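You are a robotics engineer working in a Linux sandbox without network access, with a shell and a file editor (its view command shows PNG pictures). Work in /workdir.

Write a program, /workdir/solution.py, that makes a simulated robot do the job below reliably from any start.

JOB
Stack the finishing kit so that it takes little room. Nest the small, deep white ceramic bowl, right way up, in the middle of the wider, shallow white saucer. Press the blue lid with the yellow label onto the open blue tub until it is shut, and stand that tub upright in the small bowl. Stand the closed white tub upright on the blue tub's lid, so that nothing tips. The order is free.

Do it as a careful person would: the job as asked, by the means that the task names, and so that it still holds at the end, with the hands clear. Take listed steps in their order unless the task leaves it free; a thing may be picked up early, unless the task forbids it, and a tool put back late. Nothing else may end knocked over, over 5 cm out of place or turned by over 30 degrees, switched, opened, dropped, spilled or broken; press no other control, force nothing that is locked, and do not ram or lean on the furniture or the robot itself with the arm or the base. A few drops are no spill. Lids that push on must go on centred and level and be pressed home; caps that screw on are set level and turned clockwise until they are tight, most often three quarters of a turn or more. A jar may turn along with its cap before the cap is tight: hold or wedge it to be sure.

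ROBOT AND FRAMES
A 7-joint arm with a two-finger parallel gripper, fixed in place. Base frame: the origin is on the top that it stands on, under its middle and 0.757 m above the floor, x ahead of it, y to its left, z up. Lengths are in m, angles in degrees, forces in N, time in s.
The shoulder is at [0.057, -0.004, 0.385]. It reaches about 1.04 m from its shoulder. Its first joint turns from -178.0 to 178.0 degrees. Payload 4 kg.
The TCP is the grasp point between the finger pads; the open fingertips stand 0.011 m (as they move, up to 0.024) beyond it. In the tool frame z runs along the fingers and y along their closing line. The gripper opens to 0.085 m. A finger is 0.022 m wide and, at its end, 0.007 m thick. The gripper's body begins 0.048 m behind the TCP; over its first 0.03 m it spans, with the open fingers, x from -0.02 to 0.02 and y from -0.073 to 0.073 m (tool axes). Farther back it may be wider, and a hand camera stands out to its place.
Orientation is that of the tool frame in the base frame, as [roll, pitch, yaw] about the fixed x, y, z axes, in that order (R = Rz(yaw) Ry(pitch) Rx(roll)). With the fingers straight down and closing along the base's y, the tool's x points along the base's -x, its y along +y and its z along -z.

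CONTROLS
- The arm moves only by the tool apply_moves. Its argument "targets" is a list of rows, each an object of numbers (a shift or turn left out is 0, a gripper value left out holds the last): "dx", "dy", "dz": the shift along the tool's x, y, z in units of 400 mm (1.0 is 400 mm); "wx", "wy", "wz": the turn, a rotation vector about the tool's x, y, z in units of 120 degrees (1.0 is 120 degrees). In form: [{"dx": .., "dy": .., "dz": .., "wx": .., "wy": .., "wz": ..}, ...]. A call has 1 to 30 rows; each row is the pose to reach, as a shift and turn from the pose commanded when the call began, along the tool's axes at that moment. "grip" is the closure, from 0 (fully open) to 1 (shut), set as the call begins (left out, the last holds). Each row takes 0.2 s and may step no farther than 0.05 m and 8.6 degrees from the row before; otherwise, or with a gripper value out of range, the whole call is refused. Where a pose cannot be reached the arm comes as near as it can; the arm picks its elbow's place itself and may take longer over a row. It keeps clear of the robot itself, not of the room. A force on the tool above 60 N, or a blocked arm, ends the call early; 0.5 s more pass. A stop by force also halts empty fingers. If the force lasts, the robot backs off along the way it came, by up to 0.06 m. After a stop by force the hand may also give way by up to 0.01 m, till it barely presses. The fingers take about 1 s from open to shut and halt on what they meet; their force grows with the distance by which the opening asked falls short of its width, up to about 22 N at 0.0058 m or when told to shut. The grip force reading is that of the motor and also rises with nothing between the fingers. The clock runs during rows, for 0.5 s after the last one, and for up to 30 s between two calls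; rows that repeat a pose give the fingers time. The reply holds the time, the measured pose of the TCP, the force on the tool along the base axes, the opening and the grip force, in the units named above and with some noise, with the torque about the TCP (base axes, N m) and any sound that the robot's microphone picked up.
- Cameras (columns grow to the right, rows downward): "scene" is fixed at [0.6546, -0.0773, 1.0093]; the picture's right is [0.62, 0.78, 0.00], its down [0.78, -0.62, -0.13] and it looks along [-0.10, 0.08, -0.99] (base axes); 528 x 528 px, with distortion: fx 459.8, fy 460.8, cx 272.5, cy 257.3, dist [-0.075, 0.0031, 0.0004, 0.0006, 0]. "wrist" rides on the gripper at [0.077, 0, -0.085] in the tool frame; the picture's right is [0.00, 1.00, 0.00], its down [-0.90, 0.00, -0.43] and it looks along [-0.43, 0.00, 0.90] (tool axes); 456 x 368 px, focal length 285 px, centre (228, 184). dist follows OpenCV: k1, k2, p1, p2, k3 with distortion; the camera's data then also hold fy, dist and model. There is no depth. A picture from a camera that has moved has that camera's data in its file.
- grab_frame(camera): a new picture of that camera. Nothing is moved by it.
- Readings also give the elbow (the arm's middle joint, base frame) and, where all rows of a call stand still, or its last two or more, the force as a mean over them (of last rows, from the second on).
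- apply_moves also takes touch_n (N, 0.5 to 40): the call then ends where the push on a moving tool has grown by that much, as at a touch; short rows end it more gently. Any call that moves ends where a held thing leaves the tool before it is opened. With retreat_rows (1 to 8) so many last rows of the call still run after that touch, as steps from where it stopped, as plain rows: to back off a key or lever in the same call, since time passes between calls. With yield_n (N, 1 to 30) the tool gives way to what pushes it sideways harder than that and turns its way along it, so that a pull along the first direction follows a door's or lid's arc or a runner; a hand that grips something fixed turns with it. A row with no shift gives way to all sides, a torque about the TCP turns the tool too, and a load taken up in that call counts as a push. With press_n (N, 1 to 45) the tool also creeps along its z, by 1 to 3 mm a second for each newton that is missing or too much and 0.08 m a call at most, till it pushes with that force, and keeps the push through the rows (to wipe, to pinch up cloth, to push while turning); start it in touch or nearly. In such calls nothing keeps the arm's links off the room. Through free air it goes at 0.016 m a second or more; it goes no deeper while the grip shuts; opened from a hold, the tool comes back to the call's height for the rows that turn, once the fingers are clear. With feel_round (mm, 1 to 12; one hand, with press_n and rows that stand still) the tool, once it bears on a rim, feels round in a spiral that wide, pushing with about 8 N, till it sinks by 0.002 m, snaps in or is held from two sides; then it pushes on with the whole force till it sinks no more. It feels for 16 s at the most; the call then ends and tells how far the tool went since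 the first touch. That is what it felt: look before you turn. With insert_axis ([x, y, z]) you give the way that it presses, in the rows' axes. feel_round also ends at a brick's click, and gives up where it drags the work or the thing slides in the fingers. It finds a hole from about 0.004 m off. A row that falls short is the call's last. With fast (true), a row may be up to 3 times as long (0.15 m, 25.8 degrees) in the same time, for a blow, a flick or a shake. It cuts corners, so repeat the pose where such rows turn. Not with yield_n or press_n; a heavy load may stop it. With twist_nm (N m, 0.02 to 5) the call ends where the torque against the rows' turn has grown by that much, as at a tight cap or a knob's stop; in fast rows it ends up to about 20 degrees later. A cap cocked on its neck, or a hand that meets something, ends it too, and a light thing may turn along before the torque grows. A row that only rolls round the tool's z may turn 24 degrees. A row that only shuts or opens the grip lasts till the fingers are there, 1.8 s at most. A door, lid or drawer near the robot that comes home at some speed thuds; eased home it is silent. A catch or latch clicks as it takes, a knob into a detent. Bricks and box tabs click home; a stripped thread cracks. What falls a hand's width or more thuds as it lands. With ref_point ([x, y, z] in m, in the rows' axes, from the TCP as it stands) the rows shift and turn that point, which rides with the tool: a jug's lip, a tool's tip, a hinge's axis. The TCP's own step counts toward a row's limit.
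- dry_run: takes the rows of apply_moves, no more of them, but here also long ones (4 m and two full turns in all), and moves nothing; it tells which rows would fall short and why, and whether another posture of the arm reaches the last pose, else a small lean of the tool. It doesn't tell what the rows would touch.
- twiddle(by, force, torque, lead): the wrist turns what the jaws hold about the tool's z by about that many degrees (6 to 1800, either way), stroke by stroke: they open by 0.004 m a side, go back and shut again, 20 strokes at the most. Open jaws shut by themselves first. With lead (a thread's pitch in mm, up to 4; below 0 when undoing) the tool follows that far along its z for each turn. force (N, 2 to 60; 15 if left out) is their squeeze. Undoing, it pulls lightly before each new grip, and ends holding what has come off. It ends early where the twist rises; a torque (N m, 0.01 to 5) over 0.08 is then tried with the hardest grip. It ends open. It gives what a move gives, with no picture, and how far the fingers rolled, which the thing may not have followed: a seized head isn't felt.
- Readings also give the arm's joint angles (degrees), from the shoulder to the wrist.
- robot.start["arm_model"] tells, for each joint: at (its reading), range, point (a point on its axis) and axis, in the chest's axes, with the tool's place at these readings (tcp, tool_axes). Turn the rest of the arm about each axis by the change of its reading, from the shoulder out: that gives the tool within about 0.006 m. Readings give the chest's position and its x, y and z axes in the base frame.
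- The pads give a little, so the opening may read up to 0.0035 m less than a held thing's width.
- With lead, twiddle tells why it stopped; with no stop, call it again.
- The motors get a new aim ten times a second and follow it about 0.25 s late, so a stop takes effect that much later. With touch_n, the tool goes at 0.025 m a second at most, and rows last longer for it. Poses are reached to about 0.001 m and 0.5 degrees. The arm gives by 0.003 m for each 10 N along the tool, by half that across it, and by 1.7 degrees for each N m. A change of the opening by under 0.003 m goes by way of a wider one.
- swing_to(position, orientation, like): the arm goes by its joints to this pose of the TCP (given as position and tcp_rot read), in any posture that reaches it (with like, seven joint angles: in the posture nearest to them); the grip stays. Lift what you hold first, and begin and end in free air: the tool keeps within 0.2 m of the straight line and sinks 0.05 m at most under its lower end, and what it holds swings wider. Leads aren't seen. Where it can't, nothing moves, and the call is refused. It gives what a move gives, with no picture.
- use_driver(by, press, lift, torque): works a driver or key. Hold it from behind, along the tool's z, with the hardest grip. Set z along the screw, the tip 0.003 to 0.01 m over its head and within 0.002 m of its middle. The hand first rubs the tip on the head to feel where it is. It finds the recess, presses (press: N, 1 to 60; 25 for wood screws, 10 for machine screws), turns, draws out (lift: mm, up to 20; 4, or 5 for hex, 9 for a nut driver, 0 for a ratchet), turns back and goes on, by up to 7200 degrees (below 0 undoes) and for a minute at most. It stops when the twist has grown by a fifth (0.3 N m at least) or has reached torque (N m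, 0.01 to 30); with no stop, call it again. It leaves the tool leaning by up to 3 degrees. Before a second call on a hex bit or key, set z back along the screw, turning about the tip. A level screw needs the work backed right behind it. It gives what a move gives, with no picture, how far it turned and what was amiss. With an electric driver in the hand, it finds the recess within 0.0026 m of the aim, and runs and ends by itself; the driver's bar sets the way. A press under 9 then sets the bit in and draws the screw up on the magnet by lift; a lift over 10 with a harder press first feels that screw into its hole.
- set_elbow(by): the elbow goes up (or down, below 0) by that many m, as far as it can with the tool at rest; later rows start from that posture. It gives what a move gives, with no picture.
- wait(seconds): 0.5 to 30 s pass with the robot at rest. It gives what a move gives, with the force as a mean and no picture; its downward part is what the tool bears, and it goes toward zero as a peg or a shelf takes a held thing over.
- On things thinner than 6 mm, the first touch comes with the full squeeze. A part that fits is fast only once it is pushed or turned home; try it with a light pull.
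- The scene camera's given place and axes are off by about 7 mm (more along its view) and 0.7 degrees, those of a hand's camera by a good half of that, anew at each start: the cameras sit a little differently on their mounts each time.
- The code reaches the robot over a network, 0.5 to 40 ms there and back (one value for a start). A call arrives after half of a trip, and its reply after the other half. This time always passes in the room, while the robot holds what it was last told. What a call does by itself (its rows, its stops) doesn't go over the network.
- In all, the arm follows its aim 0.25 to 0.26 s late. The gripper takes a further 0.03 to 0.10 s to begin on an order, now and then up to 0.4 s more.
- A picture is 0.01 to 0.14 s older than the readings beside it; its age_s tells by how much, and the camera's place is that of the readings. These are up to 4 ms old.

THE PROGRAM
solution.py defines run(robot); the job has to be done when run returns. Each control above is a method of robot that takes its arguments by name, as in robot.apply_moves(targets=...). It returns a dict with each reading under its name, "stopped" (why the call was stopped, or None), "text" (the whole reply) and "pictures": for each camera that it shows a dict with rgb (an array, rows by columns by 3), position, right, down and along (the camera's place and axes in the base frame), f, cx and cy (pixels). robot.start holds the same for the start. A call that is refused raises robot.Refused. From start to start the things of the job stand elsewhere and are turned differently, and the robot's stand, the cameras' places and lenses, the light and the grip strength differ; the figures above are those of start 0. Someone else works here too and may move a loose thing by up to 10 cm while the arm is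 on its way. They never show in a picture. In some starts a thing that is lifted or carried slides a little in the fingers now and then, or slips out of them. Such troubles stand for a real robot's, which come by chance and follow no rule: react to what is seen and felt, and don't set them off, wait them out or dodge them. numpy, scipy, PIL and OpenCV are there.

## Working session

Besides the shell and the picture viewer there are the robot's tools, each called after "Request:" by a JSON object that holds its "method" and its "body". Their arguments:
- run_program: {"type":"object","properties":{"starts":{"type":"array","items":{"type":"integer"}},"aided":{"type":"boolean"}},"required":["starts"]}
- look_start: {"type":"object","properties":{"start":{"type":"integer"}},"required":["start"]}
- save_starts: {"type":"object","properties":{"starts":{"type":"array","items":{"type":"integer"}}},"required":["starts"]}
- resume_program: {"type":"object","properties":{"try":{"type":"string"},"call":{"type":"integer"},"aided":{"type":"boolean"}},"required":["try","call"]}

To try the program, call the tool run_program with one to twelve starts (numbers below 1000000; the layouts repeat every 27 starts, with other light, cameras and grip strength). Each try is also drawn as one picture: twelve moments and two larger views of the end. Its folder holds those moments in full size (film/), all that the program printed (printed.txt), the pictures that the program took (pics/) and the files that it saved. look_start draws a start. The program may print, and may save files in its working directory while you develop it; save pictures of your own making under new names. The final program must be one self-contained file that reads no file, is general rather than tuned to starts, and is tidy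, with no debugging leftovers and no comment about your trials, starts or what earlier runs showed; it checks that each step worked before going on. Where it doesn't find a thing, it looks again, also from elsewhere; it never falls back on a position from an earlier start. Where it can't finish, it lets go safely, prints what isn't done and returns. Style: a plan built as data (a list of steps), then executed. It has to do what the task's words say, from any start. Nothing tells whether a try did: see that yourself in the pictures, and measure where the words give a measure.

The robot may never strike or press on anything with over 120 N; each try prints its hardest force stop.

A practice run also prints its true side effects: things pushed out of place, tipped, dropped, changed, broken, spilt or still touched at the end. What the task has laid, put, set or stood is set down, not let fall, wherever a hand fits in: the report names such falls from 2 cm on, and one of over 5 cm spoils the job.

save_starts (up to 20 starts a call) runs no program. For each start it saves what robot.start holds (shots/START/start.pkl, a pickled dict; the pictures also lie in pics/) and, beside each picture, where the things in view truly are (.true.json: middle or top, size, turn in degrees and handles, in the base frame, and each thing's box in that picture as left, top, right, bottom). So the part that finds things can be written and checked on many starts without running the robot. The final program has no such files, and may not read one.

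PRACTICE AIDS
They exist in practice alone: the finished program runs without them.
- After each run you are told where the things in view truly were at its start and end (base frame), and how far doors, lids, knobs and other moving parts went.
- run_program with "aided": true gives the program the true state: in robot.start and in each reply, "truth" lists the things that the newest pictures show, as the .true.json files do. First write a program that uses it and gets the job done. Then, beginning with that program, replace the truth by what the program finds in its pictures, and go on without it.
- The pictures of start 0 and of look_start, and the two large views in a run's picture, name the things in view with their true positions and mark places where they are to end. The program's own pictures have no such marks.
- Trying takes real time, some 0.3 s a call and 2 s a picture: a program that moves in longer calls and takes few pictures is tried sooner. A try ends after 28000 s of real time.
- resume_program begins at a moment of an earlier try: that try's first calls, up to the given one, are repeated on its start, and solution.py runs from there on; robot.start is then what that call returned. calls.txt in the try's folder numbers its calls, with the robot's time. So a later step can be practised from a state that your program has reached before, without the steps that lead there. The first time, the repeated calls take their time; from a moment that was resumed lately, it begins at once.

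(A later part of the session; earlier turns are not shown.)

```bash
cd /workdir && ls && ls src runs | tail -50 && cat mk.sh && wc -l core.py solution.py
```

```text
base.py
base2.py
core.py
data.py
e1.py
e2.py
e3.py
e4.py
e5.py
e6.py
exlib.py
exlib2.py
kin.py
lib.py
maps.py
mk.sh
pics
rep.sh
runs
shots
show.py
solution.py
src
start0
t1.py
t10.py
t11.py
t12.py
t13.py
t14.py
t15.py
t2.py
t3.py
t4.py
t5.py
t6.py
t7.py
t8.py
t9.py
v
vis0.py
runs:
003_start0
004_start0
005_start0
006_start4
007_start1
007_start15
007_start18
007_start22
007_start3
007_start9
008_start15
009_start15
009_start33
009_start37
009_start43
009_start44
009_start46
009_start47
009_start52
010_start0
010_start1
011_start12
011_start18
011_start2
012_start18
012_start7

src:
a_head.py
b0_parts.py
b1_hand.py
b2_vision.py
b3_relief.py
c_arm.py
d_0_lookout.py
d_1_handler.py
d_2_plan.py
dev.py
cat src/a_head.py src/b0_parts.py src/b1_hand.py src/b2_vision.py src/b3_*.py src/c_arm.py src/d_*.py > core.py; cat core.py src/dev.py > solution.py
  1024 core.py
  1087 solution.py
  2111 total
```

```bash
cd /workdir && cat src/a_head.py src/b0_parts.py src/b1_hand.py src/b2_vision.py
```

```text
"""Stacks the finishing kit: bowl in saucer, lid on blue tub, blue tub in bowl, white tub on top.

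Lengths are in m, angles in degrees and forces in N, in the robot's base frame unless said otherwise.
"""
import itertools
from dataclasses import dataclass

import cv2
import numpy as np
from scipy import ndimage
from scipy.optimize import least_squares
from scipy.spatial.transform import Rotation

UP = np.array([0.0, 0.0, 1.0])
AROUND = np.array([[np.cos(a), np.sin(a), 0.0] for a in np.radians(np.arange(0, 360, 5))])


class Setback(Exception):
    """A step went wrong in a way that a fresh attempt may put right."""


class Impasse(Exception):
    """The job cannot go on."""


# ---------------------------------------------------------------- geometry

def turn(axis, degrees):
    return Rotation.from_euler(axis, degrees, degrees=True).as_matrix()


def unit(vector):
    return vector / np.linalg.norm(vector)


def apart(a, b):
    """Level distance between two points."""
    return float(np.hypot(a[0] - b[0], a[1] - b[1]))


class Pose:
    """A frame: its origin p and its axes as the columns of R."""

    def __init__(self, p, R=np.eye(3)):
        self.p, self.R = np.array(p, float), np.array(R, float)

    def __matmul__(self, other):
        return Pose(self.carry(other.p), self.R @ other.R)

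    def carry(self, points):
        return points @ self.R.T + self.p

    def inverse(self):
        return Pose(-self.R.T @ self.p, self.R.T)

    def shifted(self, shift):
        return Pose(self.p + shift, self.R)

    def nudged(self, change):
        """This frame shifted by change[:3] and turned by the rotation vector change[3:], in its own axes."""
        return self @ Pose(change[:3], Rotation.from_rotvec(change[3:]).as_matrix())

    def twist_to(self, other):
        return Rotation.from_matrix(self.R.T @ other.R).as_rotvec(degrees=True)

    def toward(self, other, share):
        twist = Rotation.from_rotvec(share * self.twist_to(other), degrees=True)
        return Pose(self.p + share * (other.p - self.p), self.R @ twist.as_matrix())

    @property
    def tilt(self):
        return float(np.degrees(np.arccos(np.clip(self.R[2, 2], -1, 1))))


# ---------------------------------------------------------------- the parts of the kit

# Shades are mixes of a pixel's (lightness, blue over red, green over red), as logarithms relative to the bench's wood.
WHITE, BLUE = (1.0, 0.5, 0.0), (0.0, 1.0, 0.0)


@dataclass(frozen=True)
class Edge:
    """A round edge of a part: the outline of some (radius, height) rings, and how a shade steps outward over it."""
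    rings: tuple
    shade: tuple
    step: float
    wall: int = 0  # +1 or -1: an outer or inner wall of the same colour hides the edge where that wall is in view


@dataclass(frozen=True)
class Part:
    """A round part of the kit. Its own frame stands in the middle of its foot."""
    name: str
    radius: float
    height: float
    edges: tuple  # the first one is used in the search
    face: tuple  # the (blue over red, green over red) that shows within that edge

    @property
    def hull(self):
        return np.vstack([self.radius * AROUND[::3], self.radius * AROUND[::3] + self.height * UP])


def lid_edges(foot):
    """The rim of the yellow label and the outline of the blue lid, with the lid's foot at that height."""
    return (Edge(((0.0175, foot + 0.0094),), BLUE, 0.60),
            Edge(((0.0233, foot + 0.008), (0.0233, foot)), BLUE, -0.45))


SAUCER = Part("saucer", 0.055, 0.024, (Edge(((0.0545, 0.024),), WHITE, -0.35),), (0.57, 0.23))
BOWL = Part("small bowl", 0.0425, 0.030, (Edge(((0.0426, 0.0293),), WHITE, -0.30),), (0.57, 0.23))
WHITE_TUB = Part("white tub", 0.024, 0.031, (Edge(((0.0234, 0.029), (0.0234, 0.021)), WHITE, -0.40),), (0.47, 0.20))
OPEN_TUB = Part("open blue tub", 0.020, 0.021, (Edge(((0.0182, 0.0205),), BLUE, 0.30, -1),
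                                                Edge(((0.0203, 0.0205),), BLUE, -0.25, +1)), (-0.24, -0.10))
LID = Part("blue lid", 0.024, 0.010, lid_edges(0.0), (0.08, 0.14))
SHUT_TUB = Part("shut blue tub", 0.024, 0.025, lid_edges(0.015), LID.face)
KIT = (LID, OPEN_TUB, BOWL, SAUCER, WHITE_TUB)

# ---------------------------------------------------------------- the hand

FULL_OPENING = 0.0852
CAMERA = Pose([0.077, 0.0, -0.085], turn("y", -25.5) @ turn("z", 90))


def hand_axes(heading, lean):
    """Fingers down, leaning toward the heading, with the camera on the upper side."""
    return turn("z", heading) @ turn("y", -lean) @ turn("x", 180)


def fingertip(opening):
    """How far the fingertips stand beyond the TCP; they swing on links as they close."""
    return np.sqrt(0.05715 ** 2 - (opening / 2 - 0.006) ** 2) - 0.0328


def hand_boxes(opening):
    """The hand as boxes in the tool frame, each as its x, y and z range; the fingers come first."""
    tip, pad = fingertip(opening), opening / 2
    finger = [((-0.011, 0.011), (pad, pad + 0.007), (tip - 0.038, tip)),
              ((-0.011, 0.011), (pad, pad + 0.014), (tip - 0.040, tip - 0.007)),
              ((-0.019, 0.019), (pad, pad + 0.020), (tip - 0.056, tip - 0.038)),
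              ((-0.016, 0.016), (pad, pad + 0.034), (tip - 0.075, tip - 0.046))]
    mirrored = [(x, (-y[1], -y[0]), z) for x, y, z in finger]
    body = [((-0.020, 0.020), (-0.072, 0.072), (-0.095, -0.055)),
            ((-0.056, -0.030), (-0.024, 0.024), (-0.122, -0.084)),
            ((0.060, 0.099), (-0.016, 0.016), (-0.120, -0.084)),
            ((-0.038, 0.038), (-0.038, 0.038), (-0.150, -0.104)),
            ((-0.046, 0.080), (-0.050, 0.050), (-0.175, -0.137)),
            ((-0.046, 0.046), (-0.046, 0.046), (-0.330, -0.175))]
    return finger + mirrored + body


def hand_points(opening):
    """Points along the edges of the hand's boxes."""
    points = []
    for box in hand_boxes(opening):
        for axis in range(3):
            spans = list(box)
            spans[axis] = np.linspace(*box[axis], 2 + int(np.ptp(box[axis]) / 0.012))
            points += itertools.product(*spans)
    return np.array(points)



@dataclass(frozen=True)
class Grip:
    """How the pads take hold of a part: across its middle, or on a rim whose wall slopes outward."""
    depth: float  # how far they reach below its top
    band: float  # the height of the band that they bear on
    width: float  # the opening when it is held
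    wide: float  # the opening with which they come and go
    rim: float = 0.0
    slope: float = 0.0

    def poses(self, part, lean):
        """The tool's poses in the part's own frame that centre the pads on it at that lean."""
        axes, tip = hand_axes(0, lean), fingertip(self.width)
        across, along = np.meshgrid(np.linspace(-0.011, 0.011, 45), np.linspace(tip - 0.0375, tip, 76))
        pad = np.outer(across, axes[:, 0]) + np.outer(along, axes[:, 2])
        top = pad[:, 2].min() + self.depth
        bearing = pad[(pad[:, 2] < top) & (pad[:, 2] > top - self.band)]
        tool = Pose([-bearing[:, 0].mean(), 0, -top], axes)
        return [Pose([0, side * self.rim, part.height], turn("x", -side * self.slope)) @ tool
                for side in ((1, -1) if self.rim else (1,))]

# ---------------------------------------------------------------- pictures

def colour_logs(rgb):
    red, green, blue = np.log(rgb.astype(np.float32) + 6).transpose(2, 0, 1)
    return np.dstack([(red + green + blue) / 3, blue - red, green - red])


def wood_colour(rgb):
    """The commonest colour that is warm enough to be the bench's wood, and the share of the picture that has it."""
    logs = colour_logs(rgb)[::2, ::2].reshape(-1, 3)
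    warm = logs[(logs[:, 0] > 3.5) & (np.abs(logs[:, 1] + 0.75) < 0.37) & (np.abs(logs[:, 2] + 0.29) < 0.13)]
    if len(warm) == 0:
        return np.array([4.5, -0.7, -0.27]), 0.0
    return np.median(warm, axis=0), len(warm) / len(logs)


class Picture:
    """One picture with its camera, and a mask of what the hand hides in it."""

    def __init__(self, data, wood, mount=np.zeros(6)):
        self.colours = (colour_logs(data["rgb"]) - wood).astype(np.float32)
        axes = Rotation.from_matrix(np.column_stack([data["right"], data["down"], data["along"]]))
        self.nominal = Pose(data["position"], axes.as_matrix())
        self.camera = self.nominal.nudged(mount)
        self.focal = np.array([data["f"], data.get("fy", data["f"])])
        self.middle = np.array([data["cx"], data["cy"]]) - 0.5
        self.distortion = data.get("dist", np.zeros(5))
        self.clear = np.ones(self.colours.shape[:2], np.float32)

    def project(self, points, camera=None):
        local = (camera or self.camera).inverse().carry(points)
        depth = np.maximum(local[..., 2], 0.005)
        x, y = np.clip(local[..., 0] / depth, -1.8, 1.8), np.clip(local[..., 1] / depth, -1.8, 1.8)
        k1, k2, p1, p2, k3 = self.distortion
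        rr = x * x + y * y
        gain = np.maximum(1 + rr * (k1 + rr * (k2 + rr * k3)), 0.7)
        bent = [x * gain + 2 * p1 * x * y + p2 * (rr + 2 * x * x), y * gain + 2 * p2 * x * y + p1 * (rr + 2 * y * y)]
        return np.stack(bent, axis=-1) * self.focal + self.middle

    def hide(self, points):
        """Masks the convex body that these points span."""
        hull = cv2.convexHull(np.round(self.project(points)).astype(np.int32))
        cv2.fillConvexPoly(self.clear, hull, 0)

    def hide_fingers(self, tool, opening):
        for box in hand_boxes(opening)[:8]:
            self.hide(tool.carry(np.array(list(itertools.product(*box)))))
        self.clear[-14:] = 0  # the palm

    def sample(self, pixels):
        """The colours at a grid of pixels, and which of them are in clear view."""
        pixels = pixels.astype(np.float32)
        colours = cv2.remap(self.colours, pixels, None, cv2.INTER_CUBIC, borderMode=cv2.BORDER_REPLICATE)
        return colours, cv2.remap(self.clear, pixels, None, cv2.INTER_LINEAR) > 0.99

    def grain(self, height):
        """The length that a pixel spans on a level plane at that height."""
        return (self.camera.p[2] - height) / max(-self.camera.R[2, 2], 0.6) / self.focal[0]

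    def level_grid(self, height, cell, heading=0.0):
        """A square grid on a level plane, around the place where the camera's axis meets it."""
        axis = self.camera.R[:, 2]
        middle = self.camera.p + axis * (self.camera.p[2] - height) / max(-axis[2], 0.6)
        half = 0.55 * len(self.clear[0]) * self.grain(height)
        u, v = np.meshgrid(*[np.arange(-half, half, cell)] * 2)
        return np.dstack([u, v, 0 * u]) @ turn("z", heading).T + [middle[0], middle[1], height]


# ---------------------------------------------------------------- finding and measuring round parts

@dataclass
class Sighting:
    """Where a part was seen, and how much of its edge bore that out."""
    pose: Pose
    support: float  # the share of the edge in view that was found
    in_view: float  # the share of the edge that was in view


def candidates(picture, part, foot_height):
    """The likeliest places of an upright part in a picture, as (score, foot), the best first."""
    edge = part.edges[0]
    radius, rise = edge.rings[0]
    cell = max(picture.grain(foot_height + rise), radius / 22)
    grid = picture.level_grid(foot_height + rise, cell)
    colours, clear = picture.sample(picture.project(grid))
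    shade = cv2.GaussianBlur(colours @ np.float32(edge.shade), (0, 0), 0.6)
    slope_x, slope_y = (cv2.Sobel(shade, cv2.CV_32F, *order, scale=0.4 / edge.step) for order in ((1, 0), (0, 1)))
    seen = cv2.erode(clear.astype(np.float32), np.ones((3, 3)))
    found, in_view = np.zeros_like(shade), np.zeros_like(shade)
    for x, y, _ in AROUND[::2]:
        step = np.clip(x * slope_x + y * slope_y - 0.7 * np.abs(x * slope_y - y * slope_x), 0, 1) * seen
        shift = np.float32([[1, 0, -x * radius / cell], [0, 1, -y * radius / cell]])
        found += cv2.warpAffine(step, shift, shade.shape[::-1])
        in_view += cv2.warpAffine(seen, shift, shade.shape[::-1])
    size = 2 * int(0.55 * radius / cell) + 1
    face = cv2.blur(colours[..., 1:] * seen[..., None], (size, size)) / (cv2.blur(seen, (size, size))[..., None] + 1e-3)
    off_colour = np.maximum(np.linalg.norm((face - part.face) / [0.2, 0.07], axis=-1) - 1, 0)
    score = found / np.maximum(in_view, 0.6 * len(AROUND[::2])) * np.exp(-off_colour)
    peaks = np.argwhere((score == ndimage.maximum_filter(score, size)) & (score > 0.1))
    ranked = sorted(peaks, key=lambda peak: -score[tuple(peak)])[:4]
    return [(float(score[tuple(peak)]), grid[tuple(peak)] - rise * UP) for peak in ranked]


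def outline(edge, eye):
    """The points of an edge that show to an eye, and their outward directions, all in the part's own frame."""
    rings = np.array([radius * AROUND + rise * UP for radius, rise in edge.rings])
    shadows = (rings - eye)[..., :2] / (eye[2] - rings[..., 2:])
    points = rings[np.argmax(np.sum(shadows * AROUND[:, :2], axis=-1), axis=0), np.arange(len(AROUND))]
    shows = edge.wall * np.sum((eye - points) * AROUND, axis=-1) < 0.1 * eye[2]
    return points[shows], AROUND[shows]


def trace(picture, part, pose, reach):
    """Looks for a part's edges within reach (pixels) of where the pose puts them.

    Gives, for each spot found, its point on the part, its pixel, the pixel direction across the edge and the edge's number,
    and then how many spots were in view and how many were looked for.
    """
    spots, in_view, wanted = [], 0, 0
    offsets = np.arange(-reach - 1, reach + 1.01, 0.25)
    for number, edge in enumerate(part.edges):
        points, outward = outline(edge, pose.inverse().carry(picture.camera.p))
        if len(points) == 0:
            continue
        pixels = picture.project(pose.carry(points))
        across = (picture.project(pose.carry(points + 1e-4 * np.cross(UP, outward))) - pixels) @ [[0, 1], [-1, 0]]
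        across /= np.linalg.norm(across, axis=1, keepdims=True)
        colours, clear = picture.sample(pixels[:, None] + offsets[:, None] * across[:, None])
        shade = colours @ np.float32(edge.shade) / edge.step
        steps = ndimage.gaussian_filter1d(shade[:, 8:] - shade[:, :-8], 1.5, axis=1)
        best = np.argmax(np.minimum(steps, 1.5 + 0.2 * steps) - 0.3 * (offsets[4:-4] / reach) ** 2, axis=1)
        best = np.clip(best, 1, steps.shape[1] - 2)
        before, peak, after = (steps[np.arange(len(best)), best + k] for k in (-1, 0, 1))
        fine = np.clip(0.5 * (after - before) / np.maximum(2 * peak - before - after, 1e-6), -3, 3)
        place = pixels + (offsets[4:-4][best] + 0.25 * fine)[:, None] * across
        visible = clear[:, len(offsets) // 2 - 6:len(offsets) // 2 + 7].all(axis=1)
        found = visible & (peak > 0.3) & (np.abs(fine) < 3)
        spots.append(np.column_stack([points, place, across, np.full(len(points), number)])[found])
        in_view, wanted = in_view + visible.sum(), wanted + len(points)
    return np.vstack(spots), in_view, wanted


def misses(picture, spots, pose, swells, camera=None):
    """By how many pixels a pose misses each traced spot, if blur shifts each edge by its swell."""
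    offsets = picture.project(pose.carry(spots[:, :3]), camera) - spots[:, 3:5]
    return np.sum(offsets * spots[:, 5:7], axis=1) + swells[spots[:, 7].astype(int)]


def soften(missed):
    """Lessens the weight of spots that were traced on something else."""
    return 0.5 * np.arcsinh(missed / 0.5)


def measure(pictures, part, guess, play=0.0, lean=0.0, blur=0.3):
    """Fits a part's edges in some pictures.

    Play (m) and lean (degrees) tell how unsure its height and tilt are, blur (pixels) how far its edges may seem to swell.
    """
    spread = np.array([0.05, 0.05, play + 1e-5, np.radians(lean) + 1e-5, np.radians(lean) + 1e-5])

    def posed(values):
        return guess.nudged(np.r_[values[:5] * spread, 0])

    def missed(values):
        pose, swells = posed(values), 4 * blur * np.tanh(values[5:] / 4)
        return [misses(picture, spots, pose, swells) for picture, (spots, _, _) in zip(pictures, traces)]

    values = np.zeros(5 + len(part.edges))
    for reach in (6, 3, 2):
        traces = [trace(picture, part, posed(values), reach) for picture in pictures]
        values = least_squares(lambda v: np.r_[soften(np.concatenate(missed(v))), v], values, x_scale="jac", max_nfev=30).x
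    shares = [(np.sum(np.abs(miss) < 0.6 + 0.0004 / picture.grain(guess.p[2])) / max(in_view, 1), in_view / wanted)
              for picture, miss, (_, in_view, wanted) in zip(pictures, missed(values), traces)]
    return Sighting(posed(values), *np.min(shares, axis=0))


def sight(pictures, part, guesses, foot_heights, **unsure):
    """The pose of a part in some pictures, near one of the guesses or anywhere at those heights, or None."""
    anywhere = (Pose(foot, guesses[0].R if guesses else np.eye(3)) for height in foot_heights
                for score, foot in candidates(pictures[0], part, height)[:2] if score > 0.35)
    best = Sighting(None, 0.5, 1.0)
    for start in itertools.chain(guesses, anywhere):
        sighting = measure(pictures, part, start, **unsure)
        if sighting.in_view > 0.33 and sighting.support > best.support:
            best = sighting
        if best.support > 0.85:
            break
    return best.pose


def fit_mount(pictures, part, poses):
    """Finds how the hand camera truly sits, from pictures of one upright part with its pose as seen in each.

    Gives the camera's shift and turn on its mount, the part's foot, and the worst picture's miss in pixels.
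    """
    traces = [trace(picture, part, pose, 3)[0] for picture, pose in zip(pictures, poses)]
    spread = np.array([0.004, 0.004, 0.006] + [0.007] * 3)

    def missed(values):
        return [misses(picture, spots, Pose(values[6:9]), swells, picture.nominal.nudged(values[:6]))
                for picture, spots, swells in zip(pictures, traces, values[9:].reshape(len(pictures), -1))]

    def errors(values):
        return np.r_[soften(np.concatenate(missed(values))), values[:6] / spread, values[9:] / 0.3]

    start = np.r_[np.zeros(6), poses[0].p, np.zeros(len(pictures) * len(part.edges))]
    values = least_squares(errors, start, x_scale="jac").x
    return values[:6], values[6:9], max(np.median(np.abs(miss)) for miss in missed(values))
```

```bash
cd /workdir && cat src/b3_relief.py src/c_arm.py src/d_0_lookout.py
```

```text
# ---------------------------------------------------------------- what stands on the bench

def line_up(left, right, mask):
    """The right view, shifted up or down by the bit of a pixel that lets the bench's grain meet in both."""
    slopes = np.column_stack([cv2.Sobel(left, cv2.CV_32F, *order, scale=0.125)[mask] for order in ((1, 0), (0, 1))])
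    shift = np.zeros(2)

    def shifted(x, y):
        return cv2.warpAffine(right, np.float32([[1, 0, x], [0, 1, y]]), right.shape[::-1], flags=cv2.INTER_CUBIC)

    for _ in range(4):
        change = (shifted(*shift) - left)[mask]
        weighted = slopes.T / (1 + (change / 8) ** 2) / (1 + np.sum(slopes ** 2, axis=1) / 200)
        shift += np.linalg.solve(weighted @ slopes + np.eye(2), weighted @ change)
    return shifted(0, np.clip(shift[1], -1, 1))


def texture(picture, grid):
    """The fine pattern that a picture shows at a grid of points, and where that is in clear view."""
    colours, clear = picture.sample(picture.project(grid))
    view = cv2.GaussianBlur(colours[..., 0], (0, 0), 0.7)
    return 600 * (view - cv2.GaussianBlur(view, (0, 0), 2.5)) * clear, cv2.erode(clear.astype(np.uint8), np.ones((9, 9))) > 0


def stereo_points(left, between, right, level):
    """Points on whatever shows in three pictures taken side by side: two to match, and one to bear the match out."""
    base = right.camera.p - left.camera.p
    cell, width = left.grain(level), np.hypot(*base[:2])
    grid = left.level_grid(level, cell, np.degrees(np.arctan2(base[1], base[0])))
    (view, clear), (other, other_clear) = texture(left, grid), texture(right, grid)
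    padded = [(np.pad(v, ((0, 0), (112, 48))) + 128).clip(0, 255).astype(np.uint8)
              for v in (view, line_up(view, other, clear & other_clear))]
    matcher = cv2.StereoSGBM_create(-48, 160, 5, P1=300, P2=2000, disp12MaxDiff=1, preFilterCap=63, uniquenessRatio=20,
                                    mode=cv2.STEREO_SGBM_MODE_HH)
    sixteenths = matcher.compute(*padded)[:, 112:-48]
    shifts = np.maximum(sixteenths / 16, -6) * cell
    points = grid + (shifts / (width + shifts))[..., None] * (left.camera.p - grid)
    third = texture(between, points)[0]
    likeness = cv2.blur(2 * view * third, (7, 7)) / (cv2.blur(view ** 2 + third ** 2, (7, 7)) + 1)
    rows, columns = np.indices(view.shape)
    good = clear & other_clear & other_clear[rows, np.clip(columns - sixteenths // 16, 0, len(grid) - 1)]
    good &= (likeness > 0.4) | (points[..., 2] < level + 0.01)
    return points[cv2.filterSpeckles(np.where(good, sixteenths, -800), -800, 70, 16)[0] > -96]


class Bench:
    """The level of the bench's top, and a map of how high things stand above it."""
    CELL, SIZE = 0.005, 560

    def __init__(self):
        self.level = 0.0
        self.heights = np.zeros((self.SIZE, self.SIZE), np.float32)
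        self.seen = np.zeros_like(self.heights)

    def cells(self, points):
        return tuple(np.clip(points[..., :2] / self.CELL + self.SIZE / 2, 0, self.SIZE - 1).astype(int).T)

    def disc(self, middle, radius):
        rows, columns = (np.indices(self.heights.shape) + 0.5 - self.SIZE / 2) * self.CELL
        return np.hypot(rows - middle[0], columns - middle[1]) < radius

    def record(self, points):
        """Gives each cell that was well seen the height of its fourth highest point."""
        cells = np.ravel_multi_index(self.cells(points), self.heights.shape)
        order = np.lexsort((-points[:, 2], cells))
        cells, first, count = np.unique(cells[order], return_index=True, return_counts=True)
        self.heights.flat[cells[count >= 6]] = np.maximum(points[order[first[count >= 6] + 3], 2] - self.level, 0)
        self.seen.flat[cells[count >= 6]] = 1

    def unknown(self, points):
        """How much of the surroundings of some points has not been seen to be bench."""
        return 1 - float(np.mean(cv2.blur(self.seen, (15, 15))[self.cells(points)]))

    def take(self, part, foot):
        """Notes that a part no longer stands there."""
        disc = self.disc(foot, part.radius + 0.012)
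        self.heights[disc] = np.minimum(self.heights[disc], max(foot[2] - self.level, 0))

    def ground(self, margin, without=()):
        """The map with everything grown sideways by the margin, leaving out some (middle, radius) discs."""
        heights = self.heights.copy()
        for middle, radius in without:
            heights[self.disc(middle, radius)] = 0
        size = 2 * round(margin / self.CELL) + 1
        return self.level + cv2.dilate(heights, cv2.getStructuringElement(cv2.MORPH_ELLIPSE, (size, size)))

    def gap(self, ground, points):
        """The least height of some points above a ground map."""
        return float(np.min(points[:, 2] - ground[self.cells(points)]))


# ---------------------------------------------------------------- the arm

UPPER_ARM, FOREARM, WRIST_TO_TCP = 0.4208, 0.3144, 0.3095
EASY_SPAN, FULL_SPAN = 0.722, 0.7335  # from the shoulder to the wrist


class Arm:
    """Moves the tool and keeps track of the pose last commanded, from which all rows count."""

    def __init__(self, robot, bench):
        self.robot, self.bench, self.state = robot, bench, robot.start
        self.aim = self.pose
        self.snapped = False
        points = np.array(robot.start["arm_model"]["point"])
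        chest = Pose(robot.start["chest position"], np.transpose(robot.start["chest axes"]))
        self.shoulder = chest.carry(np.array([points[0, 0], points[0, 1], points[1, 2]]))

    @property
    def pose(self):
        return Pose(self.state["position"], turn("xyz", self.state["tcp_rot"]))

    @property
    def opening(self):
        return max(self.state["grip_width"], 0.0)

    @property
    def twisted(self):
        """Whether the elbow has wandered off to the side or the wrist has flipped."""
        angles = self.state["joint angles"]
        return abs(angles[2]) > 50 or angles[5] < 0

    def bearing(self, point):
        return float(np.degrees(np.arctan2(point[1] - self.shoulder[1], point[0] - self.shoulder[0])))

    def span(self, pose):
        return float(np.linalg.norm(pose.p - WRIST_TO_TCP * pose.R[:, 2] - self.shoulder))

    def reaches(self, pose, limit=FULL_SPAN):
        """Whether the arm gets there with its elbow up and some room to spare in the wrist."""
        span = self.span(pose)
        if not 0.28 < span < limit:
            return False
        outward = (pose.p - WRIST_TO_TCP * pose.R[:, 2] - self.shoulder) / span
        along = (UPPER_ARM ** 2 - FOREARM ** 2 + span ** 2) / (2 * span)
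        elbow = along * outward + np.sqrt(UPPER_ARM ** 2 - along ** 2) * unit(UP - outward[2] * outward)
        return unit(span * outward - elbow) @ pose.R[:, 2] > np.cos(np.radians(105))

    def _send(self, poses, **options):
        rows = []
        for pose in poses:
            row = np.r_[self.aim.R.T @ (pose.p - self.aim.p) / 0.4, self.aim.twist_to(pose) / 120]
            rows.append(dict(zip(("dx", "dy", "dz", "wx", "wy", "wz"), row.tolist())))
        self.state = self.robot.apply_moves(targets=rows, **options)
        self.aim = poses[-1]
        self.snapped |= any(line.startswith("heard") and "snap" in line for line in self.state["text"].splitlines())

    def _halt(self):
        self.aim = self.pose
        raise Setback(f"a move ended early ({self.state['stopped'] or 'out of reach'})")

    def follow(self, path, pace):
        """Runs along a chain of poses through free air, starting and ending softly; pace is the top step per row."""
        path = [self.aim] + path
        marks = np.cumsum([0] + [max(np.linalg.norm(b.p - a.p) / pace, np.linalg.norm(a.twist_to(b)) / 8, 1e-6)
                                 for a, b in zip(path, path[1:])])
        count = int(np.ceil(marks[-1] * np.pi / 2)) + 1
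        shares = (1 - np.cos(np.pi * np.arange(1, count) / count)) / 2
        places = np.interp(shares * marks[-1], marks, np.arange(len(path)))
        poses = [path[int(place)].toward(path[int(place) + 1], place % 1) for place in places] + path[-1:] * 3
        for first in range(0, len(poses), 30):
            self._send(poses[first:first + 30])
            if self.state["stopped"] or np.linalg.norm(self.pose.p - self.aim.p) > 0.012:
                self._halt()
        # A stop leaves the commanded pose only roughly known, so the readings pull it in bit by bit.
        self.aim = self.aim.toward(self.pose, 1.0 if np.linalg.norm(self.pose.p - self.aim.p) > 0.005 else 0.2)

    def route(self, goal, bend, ground, body, least_lift=0.0):
        """A way to a pose, bent sideways by that much, that keeps some points of the tool frame above a ground map."""
        start = self.aim
        length = max(np.linalg.norm(goal.p - start.p), 0.003 * np.linalg.norm(start.twist_to(goal)))
        shares = np.linspace(0, 1, 2 + int(length / 0.01))
        aside = bend * np.cross(UP, goal.p - start.p)
        line = [self.drawn_in(start.toward(goal, share).shifted(aside * np.sin(np.pi * share))) for share in shares]
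        needs = np.array([max(-self.bench.gap(ground, pose.carry(body)), least_lift) for pose in line])
        needs[[0, -1]] = np.maximum(needs[[0, -1]], 0)
        lifts = np.max(needs - 0.8 * np.maximum(length * np.abs(shares[:, None] - shares) - 0.01, 0), axis=1)
        return [self.drawn_in(pose.shifted(lift * UP)) for pose, lift in zip(line, lifts)]

    def _take(self, route, pace):
        if route[0].p[2] > self.aim.p[2] + 0.008:
            self.rise(route[0].p[2] - self.aim.p[2])
        self.follow(route, pace)

    def travel(self, goal, margin=0.03):
        """Takes the empty hand to a pose, or above it, keeping that far above what stands on the bench."""
        self._take(self.route(goal, 0, self.bench.ground(0.015) + margin, hand_points(self.opening)), 0.04)

    def carry(self, goal, margin, load):
        """The same with a load, given as points of the tool frame: it stays low and goes around tall things."""
        ground, body = self.bench.ground(0.015) + margin, np.vstack([hand_points(self.opening), load])

        def cost(bend):
            feet = np.array([pose.carry(load.mean(axis=0)) for pose in routes[bend]])
            return feet[:, 2].mean() + 0.03 * self.bench.unknown(feet) + 0.01 * abs(bend)

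        routes = {bend: self.route(goal, bend, ground, body, -1) for bend in (0, -0.15, 0.15, -0.3, 0.3, -0.45, 0.45)}
        self._take(routes[min((bend for bend in routes if bend == 0 or all(map(self.reaches, routes[bend]))), key=cost)], 0.025)

    def drawn_in(self, pose):
        """The pose, shifted toward the shoulder as far as the arm's span asks."""
        inward = unit((self.shoulder - pose.p) * [1, 1, 0])
        for _ in range(4):
            pose = pose.shifted(inward * max(self.span(pose) - FULL_SPAN + 1e-4, 0))
        return pose

    def rise(self, height, pace=0.015):
        self.follow([self.drawn_in(self.aim.shifted(height * share * UP)) for share in (0.25, 0.5, 1)], pace)

    def stand_by(self, bearing):
        """Goes up, then by the joints to that bearing, into the posture with the elbow up and the wrist in mid-range."""
        goal = Pose(self.shoulder * [1, 1, 0] + turn("z", bearing) @ [0.5, 0, 0.38], hand_axes(bearing, 35))
        self.rise(max(goal.p[2] - self.aim.p[2], 0), 0.035)
        angles = Rotation.from_matrix(goal.R).as_euler("xyz", degrees=True)
        self.state = self.robot.swing_to(position=goal.p.tolist(), orientation=angles.tolist(),
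                                         like=[bearing, 30, 0, 90, 0, 50, 0])
        self.aim = self.pose

    def lower(self, depth, force, pace=0.0025):
        """Goes straight down by at most that depth and tells whether it met that force on the way."""
        start = self.aim
        count = int(np.clip(np.ceil(depth / pace), 1, 28))
        poses = [start.shifted(-UP * depth * (row + 1) / count) for row in range(count)]
        self._send(poses + poses[-1:] * 2, touch_n=force)
        if self.state["stopped"] and "held thing" in self.state["stopped"]:
            self._halt()
        if self.state["stopped"]:
            self.aim = start.shifted(UP * min(self.pose.p[2] - start.p[2], 0))
        return bool(self.state["stopped"])

    def grip(self, opening):
        if opening == 0 or abs(opening - self.opening) > 0.002:
            self._send([self.aim] * 5, grip=float(np.clip(1 - opening / FULL_OPENING, 0, 1)))
            if self.state["stopped"]:
                self.aim = self.pose


# ---------------------------------------------------------------- looking

# Views for calibrating the hand camera: distance, lean, heading off the bearing, roll, and the lid's place in the picture.
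CALIBRATION_VIEWS = ((0.18, 0, 0, 0, (0.0, -0.3)), (0.21, 20, 0, -75, (0.4, -0.2)), (0.22, 45, -45, 0, (-0.4, -0.2)),
                     (0.21, 50, 0, 0, (0.0, 0.0)), (0.22, 45, 45, 0, (0.4, -0.2)), (0.21, 20, 0, 75, (-0.4, -0.2)),
                     (0.29, 21, 0, 0, (0.0, -0.06)))
SURVEY_OFFSETS = (-0.025, -0.007, 0.025)


class Lookout:
    """Finds the parts with the two cameras and remembers where each was last seen."""

    def __init__(self, robot, arm, bench):
        self.robot, self.arm, self.bench = robot, arm, bench
        self.mount = np.zeros(6)
        self.woods, self.views = {}, []
        scene = self.develop("scene", robot.start)
        self.work_area = scene.level_grid(bench.level, 0.02).mean(axis=(0, 1))
        self.places = {part: Pose(spot) for part in KIT for spot in self.scene_spots(scene, part)[:1]}

    def develop(self, camera, reply):
        data = reply["pictures"][camera]
        wood = wood_colour(data["rgb"])
        self.woods[camera] = max(wood, self.woods.get(camera, wood), key=lambda found: found[1])
        return Picture(data, self.woods[camera][0], self.mount if camera == "wrist" else np.zeros(6))

    def picture(self, camera="wrist"):
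        picture = self.develop(camera, self.robot.grab_frame(camera=camera))
        if camera == "wrist":
            picture.hide_fingers(self.arm.pose, self.arm.opening)
        return picture

    def scene_spots(self, scene, part):
        return [foot for score, foot in candidates(scene, part, self.bench.level)[:3] if score > 0.3]

    def viewpoint(self, point, distance, lean=21, swing=0, roll=0, place=(0.0, -0.06)):
        """A tool pose from which the hand camera sees a point, leaning as near to the given lean as reach allows."""
        seen_at = CAMERA.carry(distance * unit(np.r_[place, 1]))
        for degrees in sorted(range(0, 66, 3), key=lambda other: abs(other - lean)):
            axes = hand_axes(self.arm.bearing(point) + swing, degrees) @ turn("z", roll)
            pose = Pose(point - axes @ seen_at, axes)
            if self.arm.reaches(pose, EASY_SPAN - 0.005):
                return pose
        return None

    def survey(self, point, distance):
        """Takes pictures side by side above a point and maps what stands around it; tells whether it got there."""
        pose = self.viewpoint(point, distance)
        if pose is None:
            return False
        stops = [pose.shifted(offset * pose.R[:, 1]) for offset in SURVEY_OFFSETS]
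        self.arm.travel(stops[0])
        if self.arm.twisted:
            self.arm.stand_by(self.arm.bearing(point))
            self.arm.travel(stops[0])
        self.arm.grip(FULL_OPENING)
        lift = (self.arm.aim.p[2] - pose.p[2]) * UP
        self.views = [self.picture()]
        for stop in stops[1:]:
            self.arm.follow([stop.shifted(lift)], 0.02)
            self.views.append(self.picture())
        self.bench.record(stereo_points(*self.views, self.bench.level))
        return True

    def spots(self, part):
        """Where to look for a part, and from how far: the likeliest places first, then all around."""
        last = self.places[part].p if part in self.places else self.work_area
        if part in self.places:
            yield last, 0.29
        yield from ((spot, 0.29) for spot in self.scene_spots(self.picture("scene"), part)[:1])
        bearing = self.arm.bearing(last)
        self.arm.stand_by(bearing - 60 * np.sign(bearing + 1e-3))
        yield from ((spot, 0.29) for spot in self.scene_spots(self.picture("scene"), part))
        yield from ((last * [1, 1, 0] + 0.25 * outward, 0.42) for outward in AROUND[::12])

    def locate(self, part):
        """Finds a part, measures it from straight above and maps its surroundings."""
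        for spot, distance in self.spots(part):
            for _ in range(3):
                if not self.survey(spot + part.height * UP, distance):
                    break
                pose = sight(self.views, part, [], (spot[2], self.bench.level), play=0.004, lean=1.5)
                if not pose or pose.p[2] < self.bench.level - 0.010:
                    break
                if apart(pose.p, spot) < 0.05 and distance < 0.3:
                    if pose.p[2] < self.bench.level + 0.003:
                        pose = measure(self.views, part, Pose([*pose.p[:2], self.bench.level])).pose
                    self.places[part] = pose
                    return pose
                spot, distance = pose.p, 0.29
        raise Impasse(f"the {part.name} was not found standing upright")

    def glance(self, part):
        """The pose of a part if it shows in the last survey."""
        pose = sight(self.views, part, [], [self.places[part].p[2] if part in self.places else self.bench.level])
        if pose:
            self.places[part] = pose
        return pose

    def calibrate(self):
        """Finds how the hand camera sits on its mount, and the level of the bench, by viewing the lid from all sides."""
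        foot = self.locate(LID).p
        pictures, poses = [], []
        for view in CALIBRATION_VIEWS:
            viewpoint = self.viewpoint(foot + LID.height * UP, *view)
            if viewpoint is None:
                continue
            self.arm.travel(viewpoint)
            picture = self.picture()
            pose = sight([picture], LID, [], [foot[2]], play=0.01)
            if pose and apart(pose.p, foot) > 0.025:
                raise Setback("the lid moved while the camera was being calibrated")
            if pose:
                pictures.append(picture)
                poses.append(pose)
        if len(pictures) < 5:
            raise Setback("the lid was not seen from enough sides")
        mount, foot, worst_miss = fit_mount(pictures, LID, poses)
        if worst_miss > 0.7:
            raise Setback("the views of the lid disagree")
        self.mount, self.bench.level, self.places[LID] = mount, foot[2], Pose(foot)
```

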